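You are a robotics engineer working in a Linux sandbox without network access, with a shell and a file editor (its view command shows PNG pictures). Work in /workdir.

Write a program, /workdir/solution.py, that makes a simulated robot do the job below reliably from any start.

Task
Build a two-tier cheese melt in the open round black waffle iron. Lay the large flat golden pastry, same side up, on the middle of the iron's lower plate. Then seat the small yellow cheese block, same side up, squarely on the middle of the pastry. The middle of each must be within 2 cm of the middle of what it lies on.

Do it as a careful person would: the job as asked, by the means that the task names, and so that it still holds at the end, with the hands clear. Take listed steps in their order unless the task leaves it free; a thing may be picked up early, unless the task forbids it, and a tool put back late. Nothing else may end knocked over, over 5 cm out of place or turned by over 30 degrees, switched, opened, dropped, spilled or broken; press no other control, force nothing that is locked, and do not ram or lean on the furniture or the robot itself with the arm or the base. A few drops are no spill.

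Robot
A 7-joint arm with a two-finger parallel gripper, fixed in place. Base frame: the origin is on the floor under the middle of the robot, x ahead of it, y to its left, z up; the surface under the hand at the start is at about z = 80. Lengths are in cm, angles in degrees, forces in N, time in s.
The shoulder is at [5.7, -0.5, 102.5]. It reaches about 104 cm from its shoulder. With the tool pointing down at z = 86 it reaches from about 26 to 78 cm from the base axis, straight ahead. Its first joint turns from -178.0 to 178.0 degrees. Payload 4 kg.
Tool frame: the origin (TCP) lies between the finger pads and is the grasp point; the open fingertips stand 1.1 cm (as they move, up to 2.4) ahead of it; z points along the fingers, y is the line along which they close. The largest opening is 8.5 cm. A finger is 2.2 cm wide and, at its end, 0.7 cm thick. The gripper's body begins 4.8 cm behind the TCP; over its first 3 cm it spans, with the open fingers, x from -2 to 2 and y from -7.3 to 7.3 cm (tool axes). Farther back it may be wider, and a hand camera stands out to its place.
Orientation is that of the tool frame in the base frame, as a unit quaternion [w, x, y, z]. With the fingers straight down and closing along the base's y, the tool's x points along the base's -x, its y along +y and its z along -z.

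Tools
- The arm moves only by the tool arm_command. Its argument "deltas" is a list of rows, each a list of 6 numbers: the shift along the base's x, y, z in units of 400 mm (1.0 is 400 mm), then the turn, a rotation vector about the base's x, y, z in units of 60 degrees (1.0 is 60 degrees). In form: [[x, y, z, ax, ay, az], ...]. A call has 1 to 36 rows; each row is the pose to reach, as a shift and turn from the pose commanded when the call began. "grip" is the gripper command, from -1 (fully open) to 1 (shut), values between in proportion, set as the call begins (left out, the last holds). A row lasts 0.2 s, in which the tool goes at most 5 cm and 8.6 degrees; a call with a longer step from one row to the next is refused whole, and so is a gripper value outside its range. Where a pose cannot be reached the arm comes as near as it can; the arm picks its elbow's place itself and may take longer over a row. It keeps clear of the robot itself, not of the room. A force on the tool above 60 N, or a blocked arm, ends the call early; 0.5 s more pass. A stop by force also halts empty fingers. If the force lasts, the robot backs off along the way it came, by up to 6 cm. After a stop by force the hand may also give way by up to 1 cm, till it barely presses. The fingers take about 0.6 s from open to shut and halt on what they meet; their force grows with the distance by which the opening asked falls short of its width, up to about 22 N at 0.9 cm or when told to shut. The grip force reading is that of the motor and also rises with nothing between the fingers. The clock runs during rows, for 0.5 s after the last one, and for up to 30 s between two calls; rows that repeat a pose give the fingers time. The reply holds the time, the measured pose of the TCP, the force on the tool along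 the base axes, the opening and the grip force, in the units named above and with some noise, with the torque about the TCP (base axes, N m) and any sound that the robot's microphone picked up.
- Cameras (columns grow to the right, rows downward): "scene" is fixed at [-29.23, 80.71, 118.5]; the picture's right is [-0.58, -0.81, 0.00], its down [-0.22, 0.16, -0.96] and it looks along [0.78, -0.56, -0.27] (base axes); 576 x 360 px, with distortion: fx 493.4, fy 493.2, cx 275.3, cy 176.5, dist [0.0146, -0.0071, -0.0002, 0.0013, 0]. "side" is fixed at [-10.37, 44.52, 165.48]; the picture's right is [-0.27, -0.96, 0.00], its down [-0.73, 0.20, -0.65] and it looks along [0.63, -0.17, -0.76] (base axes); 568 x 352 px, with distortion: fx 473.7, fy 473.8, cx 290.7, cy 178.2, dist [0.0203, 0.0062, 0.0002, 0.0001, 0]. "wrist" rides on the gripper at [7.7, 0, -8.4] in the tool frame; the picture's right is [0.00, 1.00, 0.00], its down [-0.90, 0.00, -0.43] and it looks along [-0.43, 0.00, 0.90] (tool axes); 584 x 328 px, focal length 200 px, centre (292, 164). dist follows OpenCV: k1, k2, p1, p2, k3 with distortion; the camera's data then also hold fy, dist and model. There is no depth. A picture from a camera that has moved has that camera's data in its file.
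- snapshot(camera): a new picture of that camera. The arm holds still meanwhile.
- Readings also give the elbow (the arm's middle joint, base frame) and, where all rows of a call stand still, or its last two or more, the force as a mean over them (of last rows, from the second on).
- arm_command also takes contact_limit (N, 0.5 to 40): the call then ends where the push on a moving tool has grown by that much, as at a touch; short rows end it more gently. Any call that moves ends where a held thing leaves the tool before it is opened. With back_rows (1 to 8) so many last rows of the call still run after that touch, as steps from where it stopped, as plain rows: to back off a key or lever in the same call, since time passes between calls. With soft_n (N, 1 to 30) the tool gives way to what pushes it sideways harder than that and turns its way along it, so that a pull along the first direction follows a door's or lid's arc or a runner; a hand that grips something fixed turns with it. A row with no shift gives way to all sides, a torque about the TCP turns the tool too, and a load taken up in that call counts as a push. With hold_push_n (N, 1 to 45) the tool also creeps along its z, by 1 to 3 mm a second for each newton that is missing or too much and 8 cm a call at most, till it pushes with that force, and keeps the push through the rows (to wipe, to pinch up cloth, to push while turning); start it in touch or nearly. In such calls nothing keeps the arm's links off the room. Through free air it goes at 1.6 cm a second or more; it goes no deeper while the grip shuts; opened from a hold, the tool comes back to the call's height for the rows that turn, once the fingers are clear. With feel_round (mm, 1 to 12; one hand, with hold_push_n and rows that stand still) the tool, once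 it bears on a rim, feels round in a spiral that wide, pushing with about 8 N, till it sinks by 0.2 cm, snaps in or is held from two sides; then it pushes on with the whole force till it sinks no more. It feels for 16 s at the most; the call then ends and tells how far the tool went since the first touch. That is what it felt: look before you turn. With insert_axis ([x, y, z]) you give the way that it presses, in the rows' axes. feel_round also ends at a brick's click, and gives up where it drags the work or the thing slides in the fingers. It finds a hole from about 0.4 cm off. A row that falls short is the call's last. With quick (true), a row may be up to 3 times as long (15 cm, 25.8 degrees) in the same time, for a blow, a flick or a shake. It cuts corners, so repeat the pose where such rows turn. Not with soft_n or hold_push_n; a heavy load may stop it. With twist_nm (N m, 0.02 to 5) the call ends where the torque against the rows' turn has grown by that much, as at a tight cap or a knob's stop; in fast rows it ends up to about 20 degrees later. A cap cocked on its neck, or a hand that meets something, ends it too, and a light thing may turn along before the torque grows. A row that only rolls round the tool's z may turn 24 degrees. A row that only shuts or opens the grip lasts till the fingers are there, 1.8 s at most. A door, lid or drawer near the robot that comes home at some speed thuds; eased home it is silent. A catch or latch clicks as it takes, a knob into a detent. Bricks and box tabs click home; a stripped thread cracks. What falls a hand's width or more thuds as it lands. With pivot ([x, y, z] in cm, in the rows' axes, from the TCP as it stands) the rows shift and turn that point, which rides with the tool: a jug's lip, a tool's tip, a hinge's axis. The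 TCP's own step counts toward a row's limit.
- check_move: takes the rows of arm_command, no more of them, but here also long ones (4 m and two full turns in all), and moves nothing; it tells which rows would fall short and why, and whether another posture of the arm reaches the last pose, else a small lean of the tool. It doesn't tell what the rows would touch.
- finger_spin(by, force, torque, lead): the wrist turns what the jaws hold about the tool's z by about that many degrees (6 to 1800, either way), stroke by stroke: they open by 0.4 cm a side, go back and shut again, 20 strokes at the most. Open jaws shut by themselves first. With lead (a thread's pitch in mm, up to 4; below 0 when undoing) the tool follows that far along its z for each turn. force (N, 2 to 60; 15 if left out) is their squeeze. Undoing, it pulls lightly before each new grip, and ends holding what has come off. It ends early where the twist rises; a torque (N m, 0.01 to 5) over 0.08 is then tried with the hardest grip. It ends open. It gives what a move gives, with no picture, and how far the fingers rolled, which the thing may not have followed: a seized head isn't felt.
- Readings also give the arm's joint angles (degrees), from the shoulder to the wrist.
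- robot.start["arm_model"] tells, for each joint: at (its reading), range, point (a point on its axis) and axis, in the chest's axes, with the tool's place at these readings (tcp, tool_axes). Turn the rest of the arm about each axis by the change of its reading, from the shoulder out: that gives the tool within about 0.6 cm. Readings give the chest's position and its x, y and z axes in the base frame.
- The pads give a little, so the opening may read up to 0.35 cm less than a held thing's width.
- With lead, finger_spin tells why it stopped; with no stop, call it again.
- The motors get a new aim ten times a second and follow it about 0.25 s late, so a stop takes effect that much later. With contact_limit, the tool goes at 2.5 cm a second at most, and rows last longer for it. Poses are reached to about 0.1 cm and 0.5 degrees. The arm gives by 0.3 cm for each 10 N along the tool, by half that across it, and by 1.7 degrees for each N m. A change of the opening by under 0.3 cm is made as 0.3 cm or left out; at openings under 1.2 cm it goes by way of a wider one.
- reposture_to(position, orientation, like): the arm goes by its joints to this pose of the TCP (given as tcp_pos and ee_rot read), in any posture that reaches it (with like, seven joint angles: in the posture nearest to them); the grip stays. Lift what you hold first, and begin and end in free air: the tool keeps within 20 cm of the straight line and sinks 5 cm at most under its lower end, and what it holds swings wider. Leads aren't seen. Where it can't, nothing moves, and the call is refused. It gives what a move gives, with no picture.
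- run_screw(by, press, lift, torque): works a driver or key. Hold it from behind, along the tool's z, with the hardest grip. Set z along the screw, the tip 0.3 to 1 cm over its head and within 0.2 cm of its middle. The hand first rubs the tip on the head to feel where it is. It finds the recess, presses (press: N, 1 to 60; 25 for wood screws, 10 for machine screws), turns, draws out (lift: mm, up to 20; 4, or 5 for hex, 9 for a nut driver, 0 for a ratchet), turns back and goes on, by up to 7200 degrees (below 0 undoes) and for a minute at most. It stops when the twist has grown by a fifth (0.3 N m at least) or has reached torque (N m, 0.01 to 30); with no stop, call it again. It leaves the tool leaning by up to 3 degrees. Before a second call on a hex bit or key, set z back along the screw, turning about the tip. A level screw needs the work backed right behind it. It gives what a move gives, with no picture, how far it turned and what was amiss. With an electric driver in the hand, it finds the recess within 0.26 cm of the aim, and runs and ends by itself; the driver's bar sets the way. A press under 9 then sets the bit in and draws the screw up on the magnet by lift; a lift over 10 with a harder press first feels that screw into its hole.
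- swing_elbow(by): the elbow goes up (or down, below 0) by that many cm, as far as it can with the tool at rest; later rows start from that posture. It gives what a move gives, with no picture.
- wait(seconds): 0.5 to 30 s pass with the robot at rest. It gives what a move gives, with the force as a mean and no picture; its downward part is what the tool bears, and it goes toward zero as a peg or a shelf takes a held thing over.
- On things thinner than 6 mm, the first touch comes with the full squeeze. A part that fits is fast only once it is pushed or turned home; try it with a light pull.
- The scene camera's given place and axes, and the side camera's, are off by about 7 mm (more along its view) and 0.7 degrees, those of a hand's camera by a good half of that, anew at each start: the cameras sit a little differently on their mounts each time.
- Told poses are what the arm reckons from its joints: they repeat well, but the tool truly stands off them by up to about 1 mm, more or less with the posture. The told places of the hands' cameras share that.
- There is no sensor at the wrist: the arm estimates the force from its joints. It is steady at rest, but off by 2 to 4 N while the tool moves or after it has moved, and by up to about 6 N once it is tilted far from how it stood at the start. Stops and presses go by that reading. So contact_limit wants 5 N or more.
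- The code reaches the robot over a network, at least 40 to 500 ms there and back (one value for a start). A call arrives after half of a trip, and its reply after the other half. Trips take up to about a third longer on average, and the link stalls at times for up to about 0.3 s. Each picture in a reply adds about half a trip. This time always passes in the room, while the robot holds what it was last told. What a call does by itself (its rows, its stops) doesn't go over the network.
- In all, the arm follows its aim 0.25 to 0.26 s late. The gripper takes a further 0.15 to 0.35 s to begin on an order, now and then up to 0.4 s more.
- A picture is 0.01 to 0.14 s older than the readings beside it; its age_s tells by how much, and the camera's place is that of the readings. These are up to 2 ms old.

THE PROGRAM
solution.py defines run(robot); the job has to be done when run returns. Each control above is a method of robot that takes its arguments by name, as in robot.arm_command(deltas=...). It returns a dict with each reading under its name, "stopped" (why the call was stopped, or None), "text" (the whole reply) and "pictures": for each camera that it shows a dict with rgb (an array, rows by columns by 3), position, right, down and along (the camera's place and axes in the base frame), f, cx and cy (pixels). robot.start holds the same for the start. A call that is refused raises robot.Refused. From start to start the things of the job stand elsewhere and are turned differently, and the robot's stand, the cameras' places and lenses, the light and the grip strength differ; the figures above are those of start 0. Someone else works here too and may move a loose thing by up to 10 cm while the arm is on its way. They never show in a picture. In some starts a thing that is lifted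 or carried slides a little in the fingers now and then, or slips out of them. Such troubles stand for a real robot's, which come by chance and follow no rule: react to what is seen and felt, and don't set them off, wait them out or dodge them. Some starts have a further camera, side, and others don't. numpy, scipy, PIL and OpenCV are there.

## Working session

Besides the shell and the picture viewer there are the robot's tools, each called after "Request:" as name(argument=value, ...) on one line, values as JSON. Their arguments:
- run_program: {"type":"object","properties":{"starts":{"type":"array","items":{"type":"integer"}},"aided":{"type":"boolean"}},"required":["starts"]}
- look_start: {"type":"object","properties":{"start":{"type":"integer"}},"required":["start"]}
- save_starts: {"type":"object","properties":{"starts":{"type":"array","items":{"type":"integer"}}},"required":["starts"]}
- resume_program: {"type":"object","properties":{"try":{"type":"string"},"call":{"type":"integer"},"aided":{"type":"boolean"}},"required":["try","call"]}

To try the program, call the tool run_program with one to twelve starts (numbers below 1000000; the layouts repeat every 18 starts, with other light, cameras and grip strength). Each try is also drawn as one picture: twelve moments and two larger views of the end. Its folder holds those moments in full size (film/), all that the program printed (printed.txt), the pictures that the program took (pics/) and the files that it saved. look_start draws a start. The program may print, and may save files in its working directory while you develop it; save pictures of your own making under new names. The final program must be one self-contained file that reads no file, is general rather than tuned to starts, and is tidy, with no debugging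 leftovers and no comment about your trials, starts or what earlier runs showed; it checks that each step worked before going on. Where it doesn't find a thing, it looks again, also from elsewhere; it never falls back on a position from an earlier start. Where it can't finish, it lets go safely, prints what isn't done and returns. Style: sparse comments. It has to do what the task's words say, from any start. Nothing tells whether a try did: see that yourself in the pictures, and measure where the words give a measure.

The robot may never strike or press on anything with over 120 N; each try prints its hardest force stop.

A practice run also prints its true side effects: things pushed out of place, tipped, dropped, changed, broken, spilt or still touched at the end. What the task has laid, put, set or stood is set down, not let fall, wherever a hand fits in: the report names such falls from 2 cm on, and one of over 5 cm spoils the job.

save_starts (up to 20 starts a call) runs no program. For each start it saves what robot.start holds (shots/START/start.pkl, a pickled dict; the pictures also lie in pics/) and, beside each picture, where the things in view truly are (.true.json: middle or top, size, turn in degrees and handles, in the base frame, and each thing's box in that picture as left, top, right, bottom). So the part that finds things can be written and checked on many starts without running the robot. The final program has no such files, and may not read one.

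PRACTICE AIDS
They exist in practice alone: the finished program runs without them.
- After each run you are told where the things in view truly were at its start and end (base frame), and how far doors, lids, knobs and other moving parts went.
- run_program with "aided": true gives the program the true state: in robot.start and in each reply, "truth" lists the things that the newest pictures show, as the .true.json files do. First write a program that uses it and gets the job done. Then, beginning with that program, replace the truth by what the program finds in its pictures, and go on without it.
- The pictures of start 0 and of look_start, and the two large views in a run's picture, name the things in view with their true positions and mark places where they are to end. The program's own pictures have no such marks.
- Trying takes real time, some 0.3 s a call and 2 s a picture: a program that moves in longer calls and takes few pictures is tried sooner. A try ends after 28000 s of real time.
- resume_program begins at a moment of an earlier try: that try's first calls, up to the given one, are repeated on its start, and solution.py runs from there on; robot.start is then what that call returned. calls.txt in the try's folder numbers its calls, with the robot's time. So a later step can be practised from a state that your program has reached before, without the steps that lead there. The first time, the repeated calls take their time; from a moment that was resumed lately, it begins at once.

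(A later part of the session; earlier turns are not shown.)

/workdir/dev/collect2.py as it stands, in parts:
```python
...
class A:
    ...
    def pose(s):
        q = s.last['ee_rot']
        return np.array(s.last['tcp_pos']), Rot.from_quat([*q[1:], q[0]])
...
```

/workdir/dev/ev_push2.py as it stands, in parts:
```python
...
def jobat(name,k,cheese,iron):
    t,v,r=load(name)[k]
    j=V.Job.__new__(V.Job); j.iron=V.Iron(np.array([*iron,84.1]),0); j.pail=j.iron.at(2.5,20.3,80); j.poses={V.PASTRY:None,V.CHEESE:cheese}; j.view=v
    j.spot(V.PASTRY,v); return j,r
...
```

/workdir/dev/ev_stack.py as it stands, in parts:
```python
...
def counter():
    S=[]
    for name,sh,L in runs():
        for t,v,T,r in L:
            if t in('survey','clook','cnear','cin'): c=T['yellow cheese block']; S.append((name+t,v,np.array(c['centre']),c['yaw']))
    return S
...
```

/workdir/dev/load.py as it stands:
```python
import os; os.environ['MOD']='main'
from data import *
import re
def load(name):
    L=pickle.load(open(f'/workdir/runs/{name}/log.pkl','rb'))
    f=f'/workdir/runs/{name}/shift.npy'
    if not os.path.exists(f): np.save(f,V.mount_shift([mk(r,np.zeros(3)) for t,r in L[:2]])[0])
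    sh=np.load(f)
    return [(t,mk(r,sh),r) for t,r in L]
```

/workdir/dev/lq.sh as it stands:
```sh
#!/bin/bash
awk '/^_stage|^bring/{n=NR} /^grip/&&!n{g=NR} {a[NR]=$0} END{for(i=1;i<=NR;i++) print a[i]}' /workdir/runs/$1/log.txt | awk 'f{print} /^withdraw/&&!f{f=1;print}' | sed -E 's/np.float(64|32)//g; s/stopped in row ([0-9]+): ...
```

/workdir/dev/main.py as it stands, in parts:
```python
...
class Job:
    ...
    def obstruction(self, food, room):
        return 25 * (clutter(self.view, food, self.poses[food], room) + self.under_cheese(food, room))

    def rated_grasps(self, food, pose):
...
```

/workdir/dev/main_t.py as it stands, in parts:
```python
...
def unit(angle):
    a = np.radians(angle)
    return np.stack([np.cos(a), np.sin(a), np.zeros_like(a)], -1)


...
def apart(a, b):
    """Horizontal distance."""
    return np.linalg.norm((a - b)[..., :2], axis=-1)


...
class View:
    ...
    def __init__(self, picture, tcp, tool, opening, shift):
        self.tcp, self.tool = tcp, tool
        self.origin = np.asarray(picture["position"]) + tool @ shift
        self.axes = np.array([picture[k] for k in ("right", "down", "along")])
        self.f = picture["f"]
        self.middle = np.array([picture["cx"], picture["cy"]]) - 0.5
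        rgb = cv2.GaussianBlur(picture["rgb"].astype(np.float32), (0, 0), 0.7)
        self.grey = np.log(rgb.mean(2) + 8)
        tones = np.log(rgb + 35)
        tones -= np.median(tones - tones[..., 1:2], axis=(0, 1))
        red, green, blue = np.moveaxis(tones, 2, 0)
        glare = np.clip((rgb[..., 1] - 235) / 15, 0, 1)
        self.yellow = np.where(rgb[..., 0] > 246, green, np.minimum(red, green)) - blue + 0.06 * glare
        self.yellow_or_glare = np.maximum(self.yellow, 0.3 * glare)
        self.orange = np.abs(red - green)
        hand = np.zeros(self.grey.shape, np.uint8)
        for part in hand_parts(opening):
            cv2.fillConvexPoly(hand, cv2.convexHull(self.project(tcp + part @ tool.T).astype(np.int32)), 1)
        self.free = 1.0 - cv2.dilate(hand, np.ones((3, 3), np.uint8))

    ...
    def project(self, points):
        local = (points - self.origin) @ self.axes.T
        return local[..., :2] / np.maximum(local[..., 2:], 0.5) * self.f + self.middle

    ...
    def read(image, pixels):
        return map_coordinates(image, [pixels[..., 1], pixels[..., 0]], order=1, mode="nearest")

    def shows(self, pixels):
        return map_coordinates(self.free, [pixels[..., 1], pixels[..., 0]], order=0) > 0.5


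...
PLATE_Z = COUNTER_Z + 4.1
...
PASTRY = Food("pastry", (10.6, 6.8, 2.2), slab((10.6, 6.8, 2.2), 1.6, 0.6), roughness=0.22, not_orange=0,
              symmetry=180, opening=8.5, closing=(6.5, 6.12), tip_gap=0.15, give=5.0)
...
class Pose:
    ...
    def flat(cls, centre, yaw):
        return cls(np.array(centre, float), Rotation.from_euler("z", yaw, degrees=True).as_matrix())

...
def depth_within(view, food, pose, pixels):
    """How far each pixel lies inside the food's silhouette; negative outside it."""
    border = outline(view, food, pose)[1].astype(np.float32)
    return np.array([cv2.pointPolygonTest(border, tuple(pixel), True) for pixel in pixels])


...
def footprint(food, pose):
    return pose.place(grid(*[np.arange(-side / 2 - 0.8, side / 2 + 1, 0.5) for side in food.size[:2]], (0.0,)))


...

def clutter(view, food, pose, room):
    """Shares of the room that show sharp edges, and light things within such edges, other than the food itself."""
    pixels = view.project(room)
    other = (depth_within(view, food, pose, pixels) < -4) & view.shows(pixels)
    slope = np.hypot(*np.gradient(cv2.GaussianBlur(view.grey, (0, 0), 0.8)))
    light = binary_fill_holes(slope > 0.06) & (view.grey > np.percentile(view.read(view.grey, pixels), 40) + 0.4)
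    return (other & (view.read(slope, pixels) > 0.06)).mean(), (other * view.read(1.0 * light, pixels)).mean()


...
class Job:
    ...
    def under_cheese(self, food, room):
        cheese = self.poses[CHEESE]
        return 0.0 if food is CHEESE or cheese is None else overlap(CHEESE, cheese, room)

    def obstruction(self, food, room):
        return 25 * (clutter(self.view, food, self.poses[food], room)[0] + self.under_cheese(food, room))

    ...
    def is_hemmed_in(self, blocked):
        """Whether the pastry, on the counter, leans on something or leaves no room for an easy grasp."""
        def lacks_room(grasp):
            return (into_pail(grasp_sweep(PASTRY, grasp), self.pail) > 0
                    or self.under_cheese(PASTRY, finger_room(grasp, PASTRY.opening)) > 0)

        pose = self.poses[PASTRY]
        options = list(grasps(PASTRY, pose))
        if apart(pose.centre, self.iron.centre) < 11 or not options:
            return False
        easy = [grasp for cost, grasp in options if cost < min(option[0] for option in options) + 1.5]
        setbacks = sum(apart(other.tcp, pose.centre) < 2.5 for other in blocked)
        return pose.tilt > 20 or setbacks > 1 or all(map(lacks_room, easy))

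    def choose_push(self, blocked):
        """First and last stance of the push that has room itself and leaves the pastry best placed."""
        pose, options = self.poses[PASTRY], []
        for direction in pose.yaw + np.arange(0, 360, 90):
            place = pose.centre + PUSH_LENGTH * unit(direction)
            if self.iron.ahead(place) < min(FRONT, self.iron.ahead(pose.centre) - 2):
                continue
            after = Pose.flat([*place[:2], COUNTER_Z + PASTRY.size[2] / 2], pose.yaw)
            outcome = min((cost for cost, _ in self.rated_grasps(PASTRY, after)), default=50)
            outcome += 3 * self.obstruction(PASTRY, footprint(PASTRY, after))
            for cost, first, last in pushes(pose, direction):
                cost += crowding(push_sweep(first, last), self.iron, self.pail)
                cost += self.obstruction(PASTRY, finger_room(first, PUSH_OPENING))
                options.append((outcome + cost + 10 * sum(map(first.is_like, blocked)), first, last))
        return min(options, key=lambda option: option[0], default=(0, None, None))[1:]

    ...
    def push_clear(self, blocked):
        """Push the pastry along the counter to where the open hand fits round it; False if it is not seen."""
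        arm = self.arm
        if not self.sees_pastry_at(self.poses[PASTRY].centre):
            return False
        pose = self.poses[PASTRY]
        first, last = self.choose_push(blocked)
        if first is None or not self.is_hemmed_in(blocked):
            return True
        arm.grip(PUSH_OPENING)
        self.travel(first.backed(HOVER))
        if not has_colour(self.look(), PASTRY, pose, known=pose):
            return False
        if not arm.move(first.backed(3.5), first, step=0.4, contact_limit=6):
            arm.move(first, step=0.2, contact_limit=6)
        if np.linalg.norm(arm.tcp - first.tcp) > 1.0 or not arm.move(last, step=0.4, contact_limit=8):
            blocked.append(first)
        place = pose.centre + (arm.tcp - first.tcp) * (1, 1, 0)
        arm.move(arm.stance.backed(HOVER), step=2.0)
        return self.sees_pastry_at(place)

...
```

View /workdir/dev/a.png

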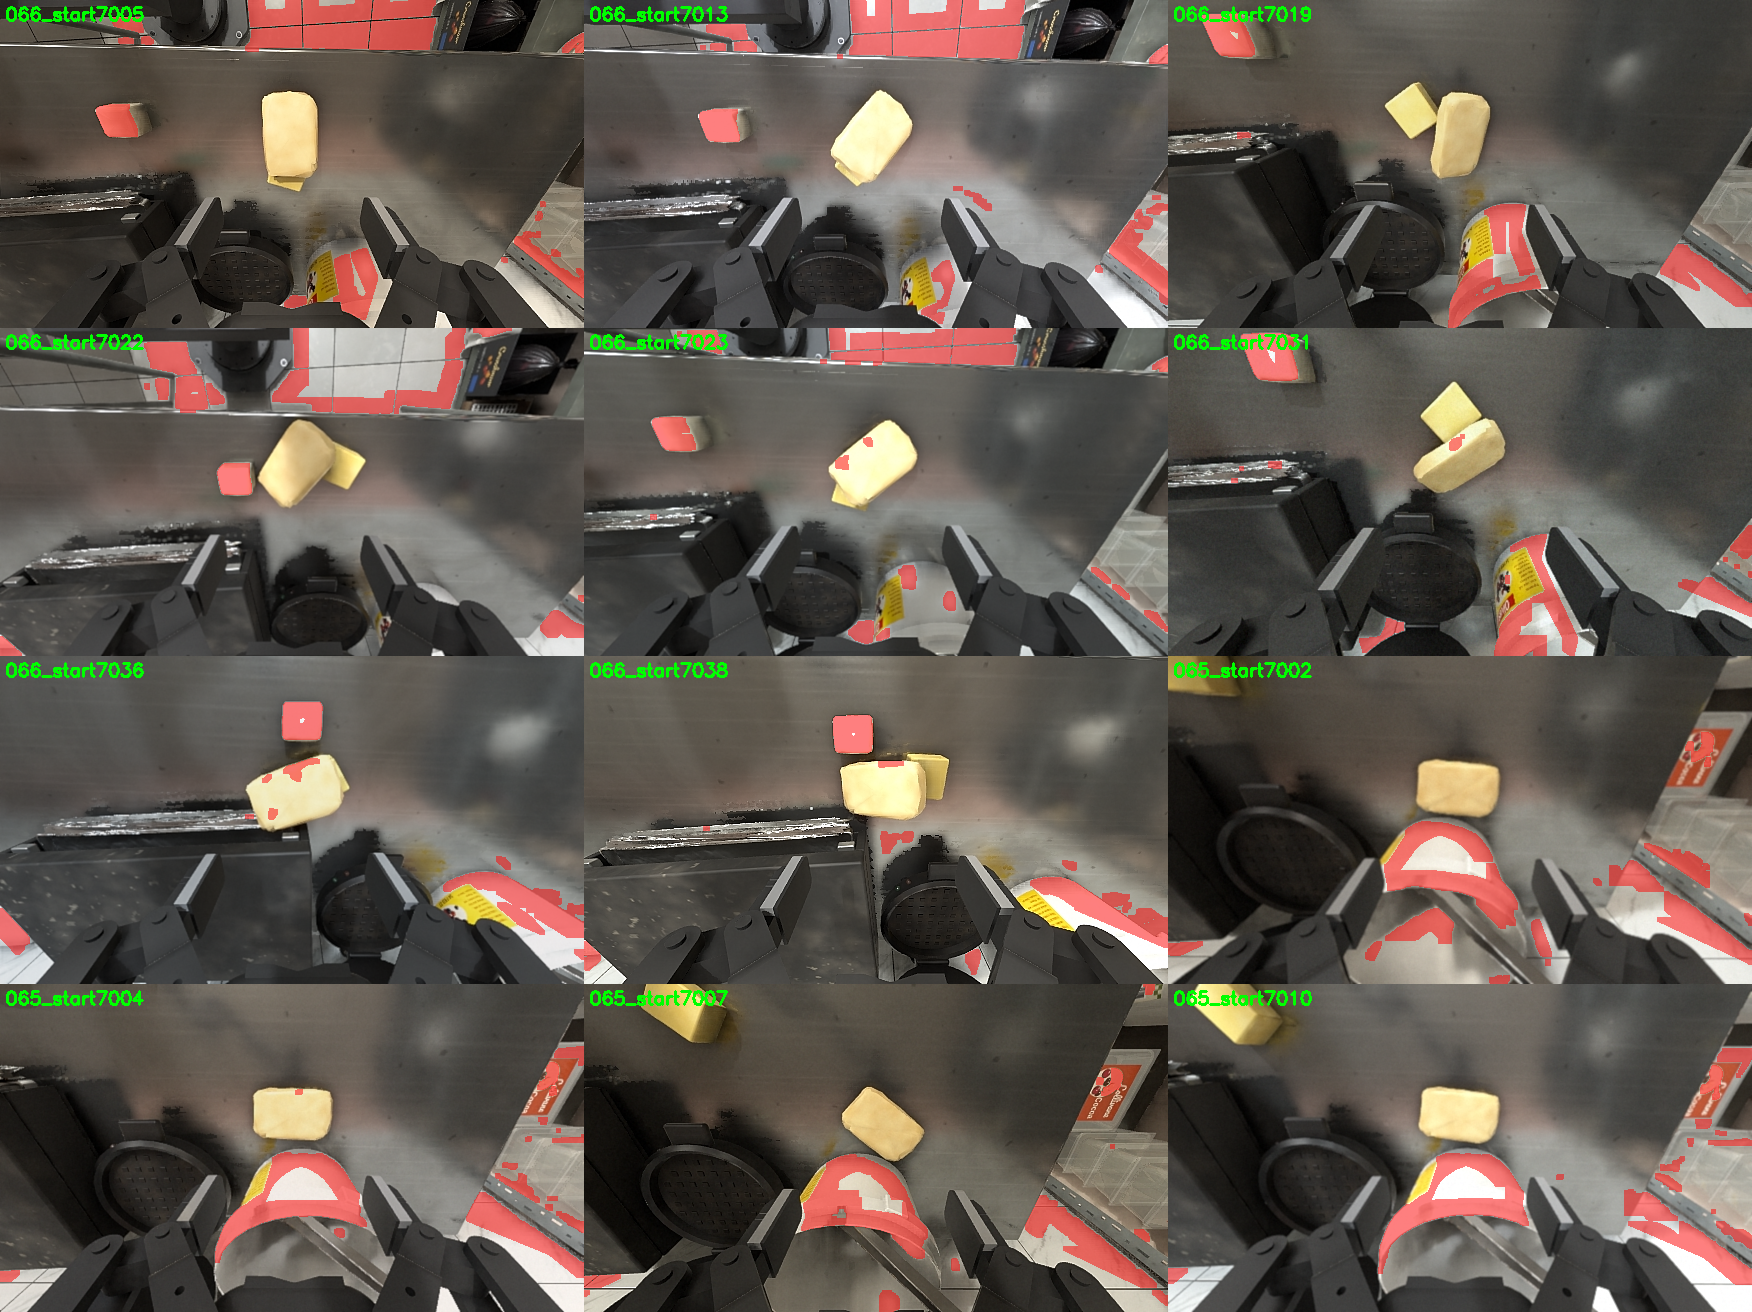

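```bash
cd /workdir/dev && rm main_t.py && python - <<'E'
s=open('main_v9.py').read()
def rep(a,b):
    global s
    assert s.count(a)==1,a
    s=s.replace(a,b)
rep('''def clutter(view, food, pose, room):
    """Share of the room that shows sharp edges other than the food's own."""
    pixels = view.project(room)
    other = (depth_within(view, food, pose, pixels) < -4) & view.shows(pixels)
    slope = np.hypot(*np.gradient(cv2.GaussianBlur(view.grey, (0, 0), 0.8)))
    return (other & (view.read(slope, pixels) > 0.06)).mean()
''','''def white_things(view):
    """Light, pale regions with sharp edges, unlike the sheen on the counter."""
    near_edge = cv2.dilate(view.slope, np.ones((31, 31), np.uint8)) > 0.12
    white = near_edge & (view.grey > np.median(view.grey) + 0.6) & (view.yellow < 0.15)
    return cv2.morphologyEx(white.astype(np.float32), cv2.MORPH_OPEN, np.ones((5, 5), np.uint8))


def clutter(view, food, pose, room, image, least):
    """Share of the room, the food itself aside, in which the image exceeds this value."""
    pixels = view.project(room)
    other = (depth_within(view, food, pose, pixels) < -4) & view.shows(pixels)
    return (other & (view.read(image, pixels) > least)).mean()
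''')
rep('''        self.grey = np.log(rgb.mean(2) + 8)
''','''        self.grey = np.log(rgb.mean(2) + 8)
        self.slope = np.hypot(*np.gradient(cv2.GaussianBlur(self.grey, (0, 0), 0.8)))
''')
rep('''        return 25 * (clutter(self.view, food, self.poses[food], room) + self.under_cheese(food, room))
''','''        edges = clutter(self.view, food, self.poses[food], room, self.view.slope, 0.06)
        return 25 * (edges + self.under_cheese(food, room))
''')
rep('''        pose, options = self.poses[PASTRY], []
''','''        pose, white, options = self.poses[PASTRY], white_things(self.view), []
''')
rep('''            outcome += 3 * self.obstruction(PASTRY, footprint(PASTRY, after))
''','''            room = footprint(PASTRY, after)
            outcome += 3 * self.obstruction(PASTRY, room) + 400 * clutter(self.view, PASTRY, pose, room, white, 0.5)
''')
rep('''        if first is None or not self.is_hemmed_in(blocked):
''','''        if first is None:
''')
rep('''        if apart(pose.centre, self.iron.centre) < 11 or not options:
''','''        if apart(pose.centre, self.iron.centre) < 11 or pose.centre[2] > PLATE_Z + 0.3 or not options:
''')
open('main.py','w').write(s)
E
awk 'length>120' main.py; python - <<'E'
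import sys; sys.path.insert(0,'/workdir/dev')
import os; os.chdir('/workdir/dev')
from ev_push2 import *
for k in (11,20):
    j,r=jobat('066_start7022',k,V.Pose.flat([32.9,27.9,81.75],-115),(63.5,26.5)); pose=j.poses[V.PASTRY]; v=j.view; w=V.white_things(v)
    print(k,pose.centre,pose.yaw)
    for d in pose.yaw+np.arange(0,360,90):
        place=pose.centre+8*V.unit(d); after=V.Pose.flat([*place[:2],81.1],pose.yaw); fp=V.footprint(V.PASTRY,after)
        print(round(d),place,round(400*V.clutter(v,V.PASTRY,pose,fp,w,0.5),1),round(3*j.obstruction(V.PASTRY,fp),1))
    print(j.choose_push([]))
E
cd /workdir; bash dev/lq.sh 066_start7022 1 60
```

```text
11 [32.9 22.4 81.1] 145.26962155163523
145 [26.3 26.9 81.1] 59.6 12.3
235 [28.3 15.8 81.1] 37.3 15.2
325 [39.5 17.8 81.1] 15.1 11.7
415 [37.5 28.9 81.1] 0.0 18.2
(Stance(tcp=array([30.1, 18.3, 83.2]), yaw=np.float64(-124.73037844836472), lean=0), Stance(tcp=array([34.9, 25.2, 83.2]), yaw=np.float64(-124.73037844836472), lean=0))
20 [39.3 17.8 81.1] 158.49057108847597
158 [31.9 20.7 81.1] 24.0 4.0
248 [36.4 10.3 81.1] 64.9 5.5
338 [46.8 14.8 81.1] 3.6 26.2
428 [42.3 25.2 81.1] 0.0 7.0
(Stance(tcp=array([37.5, 13.2, 83.2]), yaw=np.float64(-111.50942891152408), lean=0), Stance(tcp=array([40.6, 21. , 83.2]), yaw=np.float64(-111.50942891152408), lean=0))
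withdraw 39.2 [33.8, 24.3, 99.4] F [0.6, -0.1, -0.4] o 8.4 0.0  
#10    spot pastry [32.9 21.8 81.1 ] yaw 144.9 tilt 0 fit 0.7
travel 41.9 [33.0, 21.8, 98.9] F [-0.1, 0.0, 1.1] o 8.4 0.1  
#11    spot pastry [32.9  22.3 81.1 ] yaw 145.3 tilt 0 fit 0.8
    choose_push (([27.2, 26.2, 83.2 ]), yaw=(-34.7), lean=0), ([34.1, 21.4, 83.2 ]), yaw=(-34.7), lean=0))
grip 44.3 [32.9, 21.8, 99.0] F [0.2, 0.3, 0.5] o 3.0 0.1  
travel 46.0 [27.2, 26.2, 94.1] F [0.0, 0.9, 0.3] o 3.0 0.1  
#12push_clear 51.9 [27.2, 26.3, 84.7] F [0.2, -0.7, 1.3] o 3.0 0.1  
push_clear 53.5 [27.2, 26.2, 83.1] F [1.7, -2.0, 0.5] o 3.0 0.1  
push_clear 58.6 [34.2, 21.3, 83.2] F [-0.7, 0.7, 0.6] o 3.0 0.0  
push_clear 60.5 [34.1, 21.4, 94.2] F [1.0, 1.0, -0.4] o 3.0 0.1  
travel 62.3 [39.9, 17.4, 98.9] F [0.1, -0.4, 0.8] o 3.0 0.0  
#13    spot pastry [39.2 17.7 81.1 ] yaw 158.7 tilt 0 fit 0.9
    choose_grasp ([39.2, 17.7, 81.9]), yaw=(-21.3), lean=0)
travel 64.3 [39.2, 17.8, 92.9] F [0.4, -0.2, 1.0] o 3.0 0.0  
#14    spot pastry [39.3 17.7 81.1 ] yaw 158.7 tilt 0 fit 0.9
    choose_grasp ([39.3, 17.7, 81.9]), yaw=(-21.3), lean=0)
grip 66.7 [39.2, 17.7, 93.0] F [0.4, -0.6, 1.2] o 8.5 0.0  
descend 70.2 [39.3, 17.7, 86.9] F [-0.7, 0.1, 0.9] o 8.5 0.0  
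#15    spot pastry [39.3 17.7 81.1 ] yaw 159.0 tilt 0 fit 0.9
descend 73.0 [39.3, 17.6, 83.8] F [-0.4, -0.9, 3.3] o 8.5 0.4 TOUCH9
descend 74.4 [39.3, 17.7, 83.9] F [-0.2, 0.1, 1.7] o 8.5 0.2 TOUCH3
#16    spot pastry [39.2 17.7 81.1 ] yaw 158.9 tilt 0 fit 0.9
    choose_grasp ([39.2, 17.7, 81.9]), yaw=(-201.0), lean=0)
travel 80.3 [39.2, 17.8, 92.6] F [-0.4, 0.4, 0.4] o 8.5 0.1  
travel 81.9 [39.2, 17.7, 93.0] F [-0.6, 0.0, 1.4] o 8.5 0.1  
#17    spot pastry [39.4 17.6 81.1 ] yaw -21.6 tilt 0 fit 0.9
    choose_grasp ([39.4, 17.6, 81.9]), yaw=(-201.5), lean=0)
grip 83.7 [39.2, 17.7, 92.9] F [-0.8, 0.1, 1.6] o 8.5 0.1  
descend 87.2 [39.3, 17.5, 86.9] F [0.5, 0.7, -0.4] o 8.5 0.1  
#18    spot pastry [39.4 17.6 81.1 ] yaw -21.8 tilt 0 fit 0.9
descend 90.0 [39.4, 17.6, 83.8] F [0.9, -1.0, 1.3] o 8.5 0.6 TOUCH8
descend 91.4 [39.4, 17.6, 83.8] F [0.5, -0.8, 1.0] o 8.5 0.0 TOUCH3
#19    spot pastry [39.5 17.6 81.1 ] yaw -21.1 tilt 0 fit 0.8
travel 97.4 [39.5, 17.6, 97.0] F [0.8, -0.5, 1.4] o 8.5 0.0  
travel 99.5 [39.5, 17.6, 98.9] F [0.3, -1.4, 0.5] o 8.5 0.0  
#20    spot pastry [39.3 17.7 81.1 ] yaw -21.5 tilt 0 fit 0.9
    choose_push (([41.1, 22.3, 83.2 ]), yaw=(-111.5), lean=0), ([38.0, 14.5, 83.2 ]), yaw=(-111.5), lean=0))
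grip 102.0 [39.5, 17.6, 98.9] F [0.2, -1.3, 0.5] o 3.0 0.0  
travel 105.9 [41.1, 22.4, 94.2] F [1.0, -0.2, 0.7] o 3.0 0.1  
#21push_clear 111.8 [41.1, 22.3, 84.7] F [1.2, 0.0, 1.1] o 3.0 0.1  
push_clear 113.4 [41.1, 22.3, 83.2] F [0.2, -0.4, 0.6] o 3.0 0.1  
push_clear 118.3 [38.0, 14.6, 83.2] F [0.4, -0.5, 1.2] o 3.0 0.0  
push_clear 120.2 [38.0, 14.5, 94.2] F [2.1, 0.6, -0.2] o 3.0 0.0  
travel 124.1 [36.2, 9.9, 98.9] F [0.1, -0.4, -1.5] o 3.0 0.1  
#22    spot pastry [36.4 10.3 81.1 ] yaw 159.4 tilt 0 fit 0.9
    choose_grasp ([36.4, 10.3, 81.9]), yaw=(-20.5), lean=0)
travel 126.0 [36.5, 10.3, 92.9] F [-0.1, 1.5, 2.3] o 3.0 0.0  
#23    spot pastry [36.4 10.3 81.1 ] yaw 160.4 tilt 0 fit 0.9
    choose_grasp ([36.4, 10.3, 81.9]), yaw=(-19.5), lean=0)
grip 128.6 [36.5, 10.3, 92.9] F [0.3, 1.4, 1.6] o 8.5 0.0  
descend 132.0 [36.4, 10.2, 86.9] F [0.5, 0.0, -0.2] o 8.5 0.1  
#24    spot pastry [36.4 10.3 81.1 ] yaw 160.8 tilt 0 fit 0.9
descend 134.8 [36.4, 10.3, 83.8] F [0.2, 0.8, 2.0] o 8.5 0.5 TOUCH8
descend 136.1 [36.5, 10.2, 83.8] F [1.2, 0.3, 1.1] o 8.5 0.9 TOUCH3
#25    spot pastry [36.4 10.3 81.1 ] yaw 160.5 tilt 0 fit 0.9
    choose_grasp ([36.4, 10.3, 81.9]), yaw=(-199.5), lean=0)
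travel 142.1 [36.4, 10.3, 92.6] F [0.7, -0.8, -1.2] o 8.5 0.0  
travel 143.6 [36.4, 10.3, 92.9] F [1.2, -0.1, 0.4] o 8.5 0.1  
#26    spot pastry [36.6 10.1 81.1 ] yaw 160.8 tilt 0 fit 0.9
```

```bash
cd /workdir && cat dev/main.py dev/exp_hem.py dev/wrap.py > solution.py && python -c "import ast;ast.parse(open('solution.py').read())"
```

```text
(no output)
```

Request:
run_program(starts=[7022,7023,7036,7038,7040,7041,7044,7047,7050,7054])

```text
start 7022: the program ran to its end; ended at 379 s after 240 calls; force stops 0; side effects: none; picture: runs/067_start7022/film.png
truly, at the start (base frame, cm): cheese pastry middle [45.0, 49.3, 81.1], turned -90.0 degrees; waffle iron plate top [63.5, 26.5, 84.1], turned -90.0 degrees; yellow cheese block middle [32.9, 27.9, 81.7], turned -115.0 degrees; white cheese piece middle [35.0, 14.0, 81.5], turned -90.0 degrees
truly, at the end (base frame, cm): cheese pastry middle [63.5, 26.5, 85.2], turned 0.0 degrees; waffle iron plate top [63.5, 26.5, 84.1], turned -90.0 degrees; yellow cheese block middle [63.4, 26.6, 87.9], turned 0.0 degrees; waffle iron lid middle [72.9, 26.5, 95.5], turned to 84.0 degrees (shut 0.0, open 84.0); waffle iron middle [62.9, 26.5, 83.0], turned -90.0 degrees; olive tongs arm middle [64.7, 48.5, 88.8], turned to -0.0 degrees (shut 0.0, open 7.0); olives pail middle [66.0, 46.8, 87.5], turned -28.0 degrees; white cheese piece middle [35.0, 14.1, 81.5], turned -90.0 degrees; olive tongs middle [66.6, 50.4, 90.7], turned -85.0 degrees; party grill middle [61.5, -4.0, 84.6], turned -86.0 degrees; grill tray middle [57.2, -4.1, 82.2], slid to 0.0 (shut 0.0, open 19.0)
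truly, parts that move: olive tongs arm turns from 0 (shut) to 7 (open) degrees: -0 at the start, -0 to -0 on the way, -0 at the end; waffle iron lid turns from 0 (shut) to 84 (open) degrees: 84 at the start, 84 to 84 on the way, 84 at the end; grill tray slides from 0 (shut) to 190 (open) mm: 0 at the start, 0 to 0 on the way, 0 at the end
STAGE cheese [ 0.9 -3.7  0. ] -49
Picking up again: staged.
The pastry is in place.
The cheese block is in place.

start 7023: the program ran to its end; ended at 169 s after 118 calls; force stops 0; side effects: none; picture: runs/067_start7023/film.png
truly, at the start (base frame, cm): cheese pastry middle [41.9, 60.5, 81.1], turned -90.0 degrees; waffle iron plate top [58.5, 31.5, 84.1], turned -90.0 degrees; yellow cheese block middle [37.3, 40.3, 81.7], turned -110.0 degrees; party grill middle [56.5, 1.0, 84.6], turned -86.0 degrees; grill tray middle [52.2, 0.9, 82.2], slid to 0.0 (shut 0.0, open 19.0); white cheese piece middle [30.0, 19.0, 81.5], turned -90.0 degrees
truly, at the end (base frame, cm): cheese pastry middle [58.6, 31.6, 85.2], turned 1.0 degrees; waffle iron plate top [58.5, 31.5, 84.1], turned -90.0 degrees; yellow cheese block middle [58.4, 31.7, 87.9], turned -88.0 degrees; waffle iron lid middle [67.9, 31.5, 95.5], turned to 84.0 degrees (shut 0.0, open 84.0); waffle iron middle [57.9, 31.5, 83.0], turned -90.0 degrees; olive tongs arm middle [59.7, 53.5, 88.8], turned to -0.0 degrees (shut 0.0, open 7.0); white cheese piece middle [30.0, 19.0, 81.5], turned -90.0 degrees; olives pail middle [61.0, 51.8, 87.5], turned -28.0 degrees; olive tongs middle [61.6, 55.4, 90.7], turned -85.0 degrees; party grill middle [56.5, 1.0, 84.6], turned -86.0 degrees; grill tray middle [52.2, 0.9, 82.2], slid to 0.0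 (shut 0.0, open 19.0)
truly, parts that move: grill tray slides from 0 (shut) to 190 (open) mm: 0 at the start, 0 to 0 on the way, 0 at the end; waffle iron lid turns from 0 (shut) to 84 (open) degrees: 84 at the start, 84 to 84 on the way, 84 at the end; olive tongs arm turns from 0 (shut) to 7 (open) degrees: -0 at the start, -0 to -0 on the way, -0 at the end
STAGE cheese [-3.   1.7  0. ] -56
Picking up again: staged.
The pastry is in place.
The cheese block is in place.

start 7036: the program ran to its end; ended at 185 s after 132 calls; force stops 0; side effects: none; picture: runs/067_start7036/film.png
truly, at the start (base frame, cm): cheese pastry middle [43.0, 50.9, 81.1], turned -90.0 degrees; waffle iron plate top [63.5, 26.5, 84.1], turned -90.0 degrees; yellow cheese block middle [41.9, 16.9, 81.7], turned -56.0 degrees; white cheese piece middle [35.0, 14.0, 81.5], turned -90.0 degrees; waffle iron lid middle [72.9, 26.5, 95.5], turned to 84.0 degrees (shut 0.0, open 84.0); waffle iron middle [62.8, 26.5, 83.0], turned -90.0 degrees; olive tongs arm middle [64.7, 48.5, 88.8], turned to -0.0 degrees (shut 0.0, open 7.0); olive tongs middle [66.6, 50.4, 90.7], turned -85.0 degrees; olives pail middle [66.0, 46.8, 87.5], turned -28.0 degrees
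truly, at the end (base frame, cm): cheese pastry middle [63.4, 26.3, 85.2], turned 61.0 degrees; waffle iron plate top [63.5, 26.5, 84.1], turned -90.0 degrees; yellow cheese block middle [63.1, 26.3, 87.9], turned -29.0 degrees; waffle iron lid middle [72.9, 26.5, 95.5], turned to 84.0 degrees (shut 0.0, open 84.0); waffle iron middle [62.8, 26.5, 83.0], turned -90.0 degrees; olive tongs arm middle [64.7, 48.5, 88.8], turned to -0.0 degrees (shut 0.0, open 7.0); white cheese piece middle [35.0, 14.0, 81.5], turned -90.0 degrees; olives pail middle [66.0, 46.8, 87.5], turned -28.0 degrees; olive tongs middle [66.6, 50.4, 90.7], turned -85.0 degrees; party grill middle [61.7, -3.9, 84.6], turned -87.0 degrees; grill tray middle [57.4, -3.9, 82.2], slid to 0.0 (shut 0.0, open 19.0)
truly, parts that move: waffle iron lid turns from 0 (shut) to 84 (open) degrees: 84 at the start, 84 to 84 on the way, 84 at the end; olive tongs arm turns from 0 (shut) to 7 (open) degrees: -0 at the start, -0 to -0 on the way, -0 at the end; grill tray slides from 0 (shut) to 190 (open) mm: 0 at the start, 0 to 0 on the way, 0 at the end
STAGE cheese [ 0.9 -3.5  0. ] -72
Picking up again: staged.
The pastry is in place.
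The cheese block is in place.

start 7038: the program ran to its end; ended at 346 s after 179 calls; force stops 0; side effects: none; picture: runs/067_start7038/film.png
truly, at the start (base frame, cm): cheese pastry middle [42.9, 62.6, 81.1], turned -90.0 degrees; waffle iron plate top [58.5, 26.5, 84.1], turned -90.0 degrees; yellow cheese block middle [34.9, 22.7, 81.7], turned -2.0 degrees; white cheese piece middle [30.0, 14.0, 81.5], turned -90.0 degrees
truly, at the end (base frame, cm): cheese pastry middle [58.6, 26.6, 85.2], turned 1.0 degrees; waffle iron plate top [58.5, 26.5, 84.1], turned -90.0 degrees; yellow cheese block middle [58.4, 26.6, 87.9], turned 1.0 degrees; waffle iron lid middle [67.9, 26.5, 95.5], turned to 84.0 degrees (shut 0.0, open 84.0); waffle iron middle [57.9, 26.5, 83.0], turned -90.0 degrees; olive tongs arm middle [59.7, 48.5, 88.8], turned to -0.0 degrees (shut 0.0, open 7.0); olives pail middle [61.0, 46.8, 87.5], turned -28.0 degrees; white cheese piece middle [29.3, 14.2, 81.5], turned -91.0 degrees; olive tongs middle [61.6, 50.4, 90.7], turned -85.0 degrees; party grill middle [56.5, -4.0, 84.6], turned -86.0 degrees; grill tray middle [52.2, -4.0, 82.2], slid to 0.0 (shut 0.0, open 19.0)
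truly, parts that move: olive tongs arm turns from 0 (shut) to 7 (open) degrees: -0 at the start, -0 to -0 on the way, -0 at the end; waffle iron lid turns from 0 (shut) to 84 (open) degrees: 84 at the start, 84 to 84 on the way, 84 at the end; grill tray slides from 0 (shut) to 190 (open) mm: 0 at the start, 0 to 0 on the way, 0 at the end
STAGE cheese [ 1.3 -5.3  0. ] -86
Picking up again: staged.
The pastry is in place.
The cheese block is in place.

start 7040: the program ran to its end; ended at 138 s after 103 calls; force stops 0; side effects: none; picture: runs/067_start7040/film.png
truly, at the start (base frame, cm): cheese pastry middle [45.0, 49.3, 81.1], turned -90.0 degrees; waffle iron plate top [63.5, 26.5, 84.1], turned -90.0 degrees; yellow cheese block middle [32.9, 27.9, 81.7], turned -115.0 degrees; white cheese piece middle [35.0, 14.0, 81.5], turned -90.0 degrees
truly, at the end (base frame, cm): cheese pastry middle [63.6, 26.5, 85.2], turned 2.0 degrees; waffle iron plate top [63.5, 26.5, 84.1], turned -90.0 degrees; yellow cheese block middle [63.4, 26.3, 87.9], turned -87.0 degrees; waffle iron lid middle [72.9, 26.5, 95.5], turned to 84.0 degrees (shut 0.0, open 84.0); waffle iron middle [62.9, 26.5, 83.0], turned -90.0 degrees; olive tongs arm middle [64.7, 48.5, 88.8], turned to -0.0 degrees (shut 0.0, open 7.0); white cheese piece middle [35.0, 14.0, 81.5], turned -90.0 degrees; olives pail middle [66.0, 46.8, 87.5], turned -28.0 degrees; olive tongs middle [66.6, 50.4, 90.7], turned -85.0 degrees; party grill middle [61.5, -4.0, 84.6], turned -86.0 degrees; grill tray middle [57.2, -4.1, 82.2], slid to 0.0 (shut 0.0, open 19.0)
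truly, parts that move: olive tongs arm turns from 0 (shut) to 7 (open) degrees: -0 at the start, -0 to -0 on the way, -0 at the end; waffle iron lid turns from 0 (shut) to 84 (open) degrees: 84 at the start, 84 to 84 on the way, 84 at the end; grill tray slides from 0 (shut) to 190 (open) mm: 0 at the start, 0 to 0 on the way, 0 at the end
STAGE cheese [-0.1 -4.5  0. ] -19
Picking up again: staged.
The pastry is in place.
The cheese block is in place.

start 7041: the program ran to its end; ended at 174 s after 111 calls; force stops 0; side effects: none; picture: runs/067_start7041/film.png
truly, at the start (base frame, cm): cheese pastry middle [41.9, 60.5, 81.1], turned -90.0 degrees; waffle iron plate top [58.5, 31.5, 84.1], turned -90.0 degrees; yellow cheese block middle [37.3, 40.3, 81.7], turned -110.0 degrees; white cheese piece middle [30.0, 19.0, 81.5], turned -90.0 degrees; olive tongs arm middle [59.7, 53.5, 88.8], turned to -0.0 degrees (shut 0.0, open 7.0); waffle iron middle [57.8, 31.5, 83.0], turned -90.0 degrees; olive tongs middle [61.6, 55.4, 90.7], turned -85.0 degrees; olives pail middle [61.0, 51.8, 87.5], turned -28.0 degrees
truly, at the end (base frame, cm): cheese pastry middle [58.8, 31.6, 85.2], turned 1.0 degrees; waffle iron plate top [58.5, 31.5, 84.1], turned -90.0 degrees; yellow cheese block middle [58.5, 31.6, 87.9], turned -89.0 degrees; waffle iron lid middle [67.9, 31.5, 95.5], turned to 84.0 degrees (shut 0.0, open 84.0); waffle iron middle [57.8, 31.5, 83.0], turned -90.0 degrees; olive tongs arm middle [59.7, 53.5, 88.8], turned to -0.0 degrees (shut 0.0, open 7.0); white cheese piece middle [30.0, 19.0, 81.5], turned -90.0 degrees; olives pail middle [61.0, 51.8, 87.5], turned -28.0 degrees; olive tongs middle [61.6, 55.4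, 90.7], turned -85.0 degrees; party grill middle [56.5, 1.0, 84.6], turned -86.0 degrees; grill tray middle [52.2, 1.0, 82.2], slid to 0.0 (shut 0.0, open 19.0)
truly, parts that move: olive tongs arm turns from 0 (shut) to 7 (open) degrees: -0 at the start, -0 to -0 on the way, -0 at the end; waffle iron lid turns from 0 (shut) to 84 (open) degrees: 84 at the start, 84 to 84 on the way, 84 at the end; grill tray slides from 0 (shut) to 190 (open) mm: 0 at the start, 0 to 0 on the way, 0 at the end
STAGE cheese [3.8 1.7 0. ] -85
Picking up again: staged.
The pastry is in place.
The cheese block is in place.

start 7044: the program ran to its end; ended at 164 s after 101 calls; force stops 0; side effects: none; picture: runs/067_start7044/film.png
truly, at the start (base frame, cm): cheese pastry middle [44.7, 69.2, 81.1], turned -90.0 degrees; waffle iron plate top [63.5, 26.5, 84.1], turned -90.0 degrees; yellow cheese block middle [35.1, 39.7, 81.7], turned 152.0 degrees
truly, at the end (base frame, cm): cheese pastry middle [63.7, 26.5, 85.2], turned 2.0 degrees; waffle iron plate top [63.5, 26.5, 84.1], turned -90.0 degrees; yellow cheese block middle [63.5, 26.4, 87.9], turned -178.0 degrees; waffle iron lid middle [72.9, 26.5, 95.5], turned to 84.0 degrees (shut 0.0, open 84.0); waffle iron middle [62.8, 26.5, 83.0], turned -90.0 degrees; olive tongs arm middle [64.7, 48.5, 88.8], turned to -0.0 degrees (shut 0.0, open 7.0); white cheese piece middle [35.0, 14.0, 81.5], turned -90.0 degrees; olives pail middle [66.0, 46.8, 87.5], turned -28.0 degrees; olive tongs middle [66.6, 50.4, 90.7], turned -85.0 degrees; party grill middle [61.5, -4.0, 84.6], turned -86.0 degrees; grill tray middle [57.2, -4.0, 82.2], slid to 0.0 (shut 0.0, open 19.0)
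truly, parts that move: olive tongs arm turns from 0 (shut) to 7 (open) degrees: -0 at the start, -0 to -0 on the way, -0 at the end; waffle iron lid turns from 0 (shut) to 84 (open) degrees: 84 at the start, 84 to 84 on the way, 84 at the end; grill tray slides from 0 (shut) to 190 (open) mm: 0 at the start, 0 to 0 on the way, 0 at the end; pail handle turns from 0 (shut) to 234 (open) degrees: -0 at the start, -0 to -0 on the way, -0 at the end
STAGE cheese [-4.5 -1.2  0. ] -91
Picking up again: staged.
The pastry is in place.
The cheese block is in place.

start 7047: the program ran to its end; ended at 168 s after 110 calls; force stops 0; side effects: none; picture: runs/067_start7047/film.png
truly, at the start (base frame, cm): cheese pastry middle [36.8, 72.6, 81.1], turned -90.0 degrees; waffle iron plate top [63.5, 26.5, 84.1], turned -90.0 degrees; yellow cheese block middle [34.7, 33.6, 81.7], turned -127.0 degrees; white cheese piece middle [35.0, 14.0, 81.5], turned -90.0 degrees; waffle iron lid middle [72.9, 26.5, 95.5], turned to 84.0 degrees (shut 0.0, open 84.0); waffle iron middle [62.9, 26.5, 83.0], turned -90.0 degrees; olive tongs arm middle [64.7, 48.5, 88.8], turned to -0.0 degrees (shut 0.0, open 7.0); olive tongs middle [66.6, 50.4, 90.7], turned -85.0 degrees; olives pail middle [66.0, 46.8, 87.5], turned -28.0 degrees
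truly, at the end (base frame, cm): cheese pastry middle [63.6, 26.5, 85.2], turned 2.0 degrees; waffle iron plate top [63.5, 26.5, 84.1], turned -90.0 degrees; yellow cheese block middle [63.2, 26.4, 87.9], turned -177.0 degrees; waffle iron lid middle [72.9, 26.5, 95.5], turned to 84.0 degrees (shut 0.0, open 84.0); waffle iron middle [62.9, 26.5, 83.0], turned -90.0 degrees; olive tongs arm middle [64.7, 48.5, 88.8], turned to -0.0 degrees (shut 0.0, open 7.0); white cheese piece middle [35.0, 14.0, 81.5], turned -90.0 degrees; olives pail middle [66.0, 46.8, 87.5], turned -28.0 degrees; olive tongs middle [66.6, 50.4, 90.7], turned -85.0 degrees; party grill middle [61.5, -4.0, 84.6], turned -86.0 degrees; grill tray middle [57.2, -4.1, 82.2], slid to 0.0 (shut 0.0, open 19.0)
truly, parts that move: waffle iron lid turns from 0 (shut) to 84 (open) degrees: 84 at the start, 84 to 84 on the way, 84 at the end; olive tongs arm turns from 0 (shut) to 7 (open) degrees: -0 at the start, -0 to -0 on the way, -0 at the end; grill tray slides from 0 (shut) to 190 (open) mm: 0 at the start, 0 to 0 on the way, 0 at the end; pail handle turns from 0 (shut) to 234 (open) degrees: -0 at the start, -0 to -0 on the way, -0 at the end
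STAGE cheese [0.8 4.1 0. ] -91
Picking up again: staged.
The pastry is in place.
The cheese block is in place.

start 7050: the program ran to its end; ended at 156 s after 103 calls; force stops 0; side effects: none; picture: runs/067_start7050/film.png
truly, at the start (base frame, cm): cheese pastry middle [45.4, 74.8, 81.1], turned -90.0 degrees; waffle iron plate top [63.5, 31.5, 84.1], turned -90.0 degrees; yellow cheese block middle [35.6, 41.7, 81.7], turned 145.0 degrees; white cheese piece middle [35.0, 19.0, 81.5], turned -90.0 degrees
truly, at the end (base frame, cm): cheese pastry middle [63.7, 31.7, 85.2], turned 1.0 degrees; waffle iron plate top [63.5, 31.5, 84.1], turned -90.0 degrees; yellow cheese block middle [63.6, 31.7, 87.9], turned -179.0 degrees; waffle iron lid middle [72.9, 31.5, 95.5], turned to 84.0 degrees (shut 0.0, open 84.0); waffle iron middle [62.9, 31.5, 83.0], turned -90.0 degrees; olive tongs arm middle [64.7, 53.5, 88.8], turned to -0.0 degrees (shut 0.0, open 7.0); olives pail middle [66.0, 51.8, 87.5], turned -28.0 degrees; white cheese piece middle [35.0, 19.0, 81.5], turned -90.0 degrees; olive tongs middle [66.6, 55.4, 90.7], turned -85.0 degrees; party grill middle [61.5, 1.0, 84.6], turned -86.0 degrees; grill tray middle [57.2, 0.9, 82.2], slid to 0.0 (shut 0.0, open 19.0)
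truly, parts that move: waffle iron lid turns from 0 (shut) to 84 (open) degrees: 84 at the start, 84 to 84 on the way, 84 at the end; olive tongs arm turns from 0 (shut) to 7 (open) degrees: -0 at the start, -0 to -0 on the way, -0 at the end; grill tray slides from 0 (shut) to 190 (open) mm: 0 at the start, 0 to 0 on the way, 0 at the end; pail handle turns from 0 (shut) to 234 (open) degrees: -0 at the start, -0 to -0 on the way, -0 at the end; tongs arm turns from 0 (shut) to 15 (open) degrees: -0 at the start, -0 to -0 on the way, -0 at the end
STAGE cheese [5.2 0.1 0. ] -47
Picking up again: staged.
The pastry is in place.
The cheese block is in place.

start 7054: the program ran to its end; ended at 371 s after 224 calls; force stops 0; side effects: cheese pastry was let fall 2 cm into its place; picture: runs/067_start7054/film.png
truly, at the start (base frame, cm): cheese pastry middle [43.0, 50.9, 81.1], turned -90.0 degrees; waffle iron plate top [63.5, 26.5, 84.1], turned -90.0 degrees; yellow cheese block middle [41.9, 16.9, 81.7], turned -56.0 degrees; party grill middle [61.5, -4.0, 84.6], turned -86.0 degrees; grill tray middle [57.2, -4.1, 82.2], slid to 0.0 (shut 0.0, open 19.0); white cheese piece middle [35.0, 14.0, 81.5], turned -90.0 degrees
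truly, at the end (base frame, cm): cheese pastry middle [45.6, 21.4, 81.1], turned -55.0 degrees; waffle iron plate top [63.5, 26.5, 84.1], turned -90.0 degrees; yellow cheese block middle [42.1, 16.1, 81.7], turned -58.0 degrees; waffle iron lid middle [72.9, 26.5, 95.5], turned to 84.0 degrees (shut 0.0, open 84.0); waffle iron middle [62.9, 26.5, 83.0], turned -90.0 degrees; olive tongs arm middle [64.7, 48.5, 88.8], turned to -0.0 degrees (shut 0.0, open 7.0); olives pail middle [66.0, 46.8, 87.5], turned -28.0 degrees; white cheese piece middle [35.0, 14.0, 81.5], turned -90.0 degrees; olive tongs middle [66.6, 50.4, 90.7], turned -85.0 degrees; party grill middle [61.5, -4.0, 84.6], turned -86.0 degrees; grill tray middle [57.2, -4.1, 82.2], slid to 0.0 (shut 0.0, open 19.0)
truly, parts that move: grill tray slides from 0 (shut) to 190 (open) mm: 0 at the start, 0 to 0 on the way, 0 at the end; olive tongs arm turns from 0 (shut) to 7 (open) degrees: -0 at the start, -0 to -0 on the way, -0 at the end; waffle iron lid turns from 0 (shut) to 84 (open) degrees: 84 at the start, 84 to 84 on the way, 84 at the end
STAGE cheese [2.8 2.6 0. ] -40
Picking up again: staged.
Stopped: the pastry could not be gripped.
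The pastry is NOT in place.
The cheese block is NOT in place.
```

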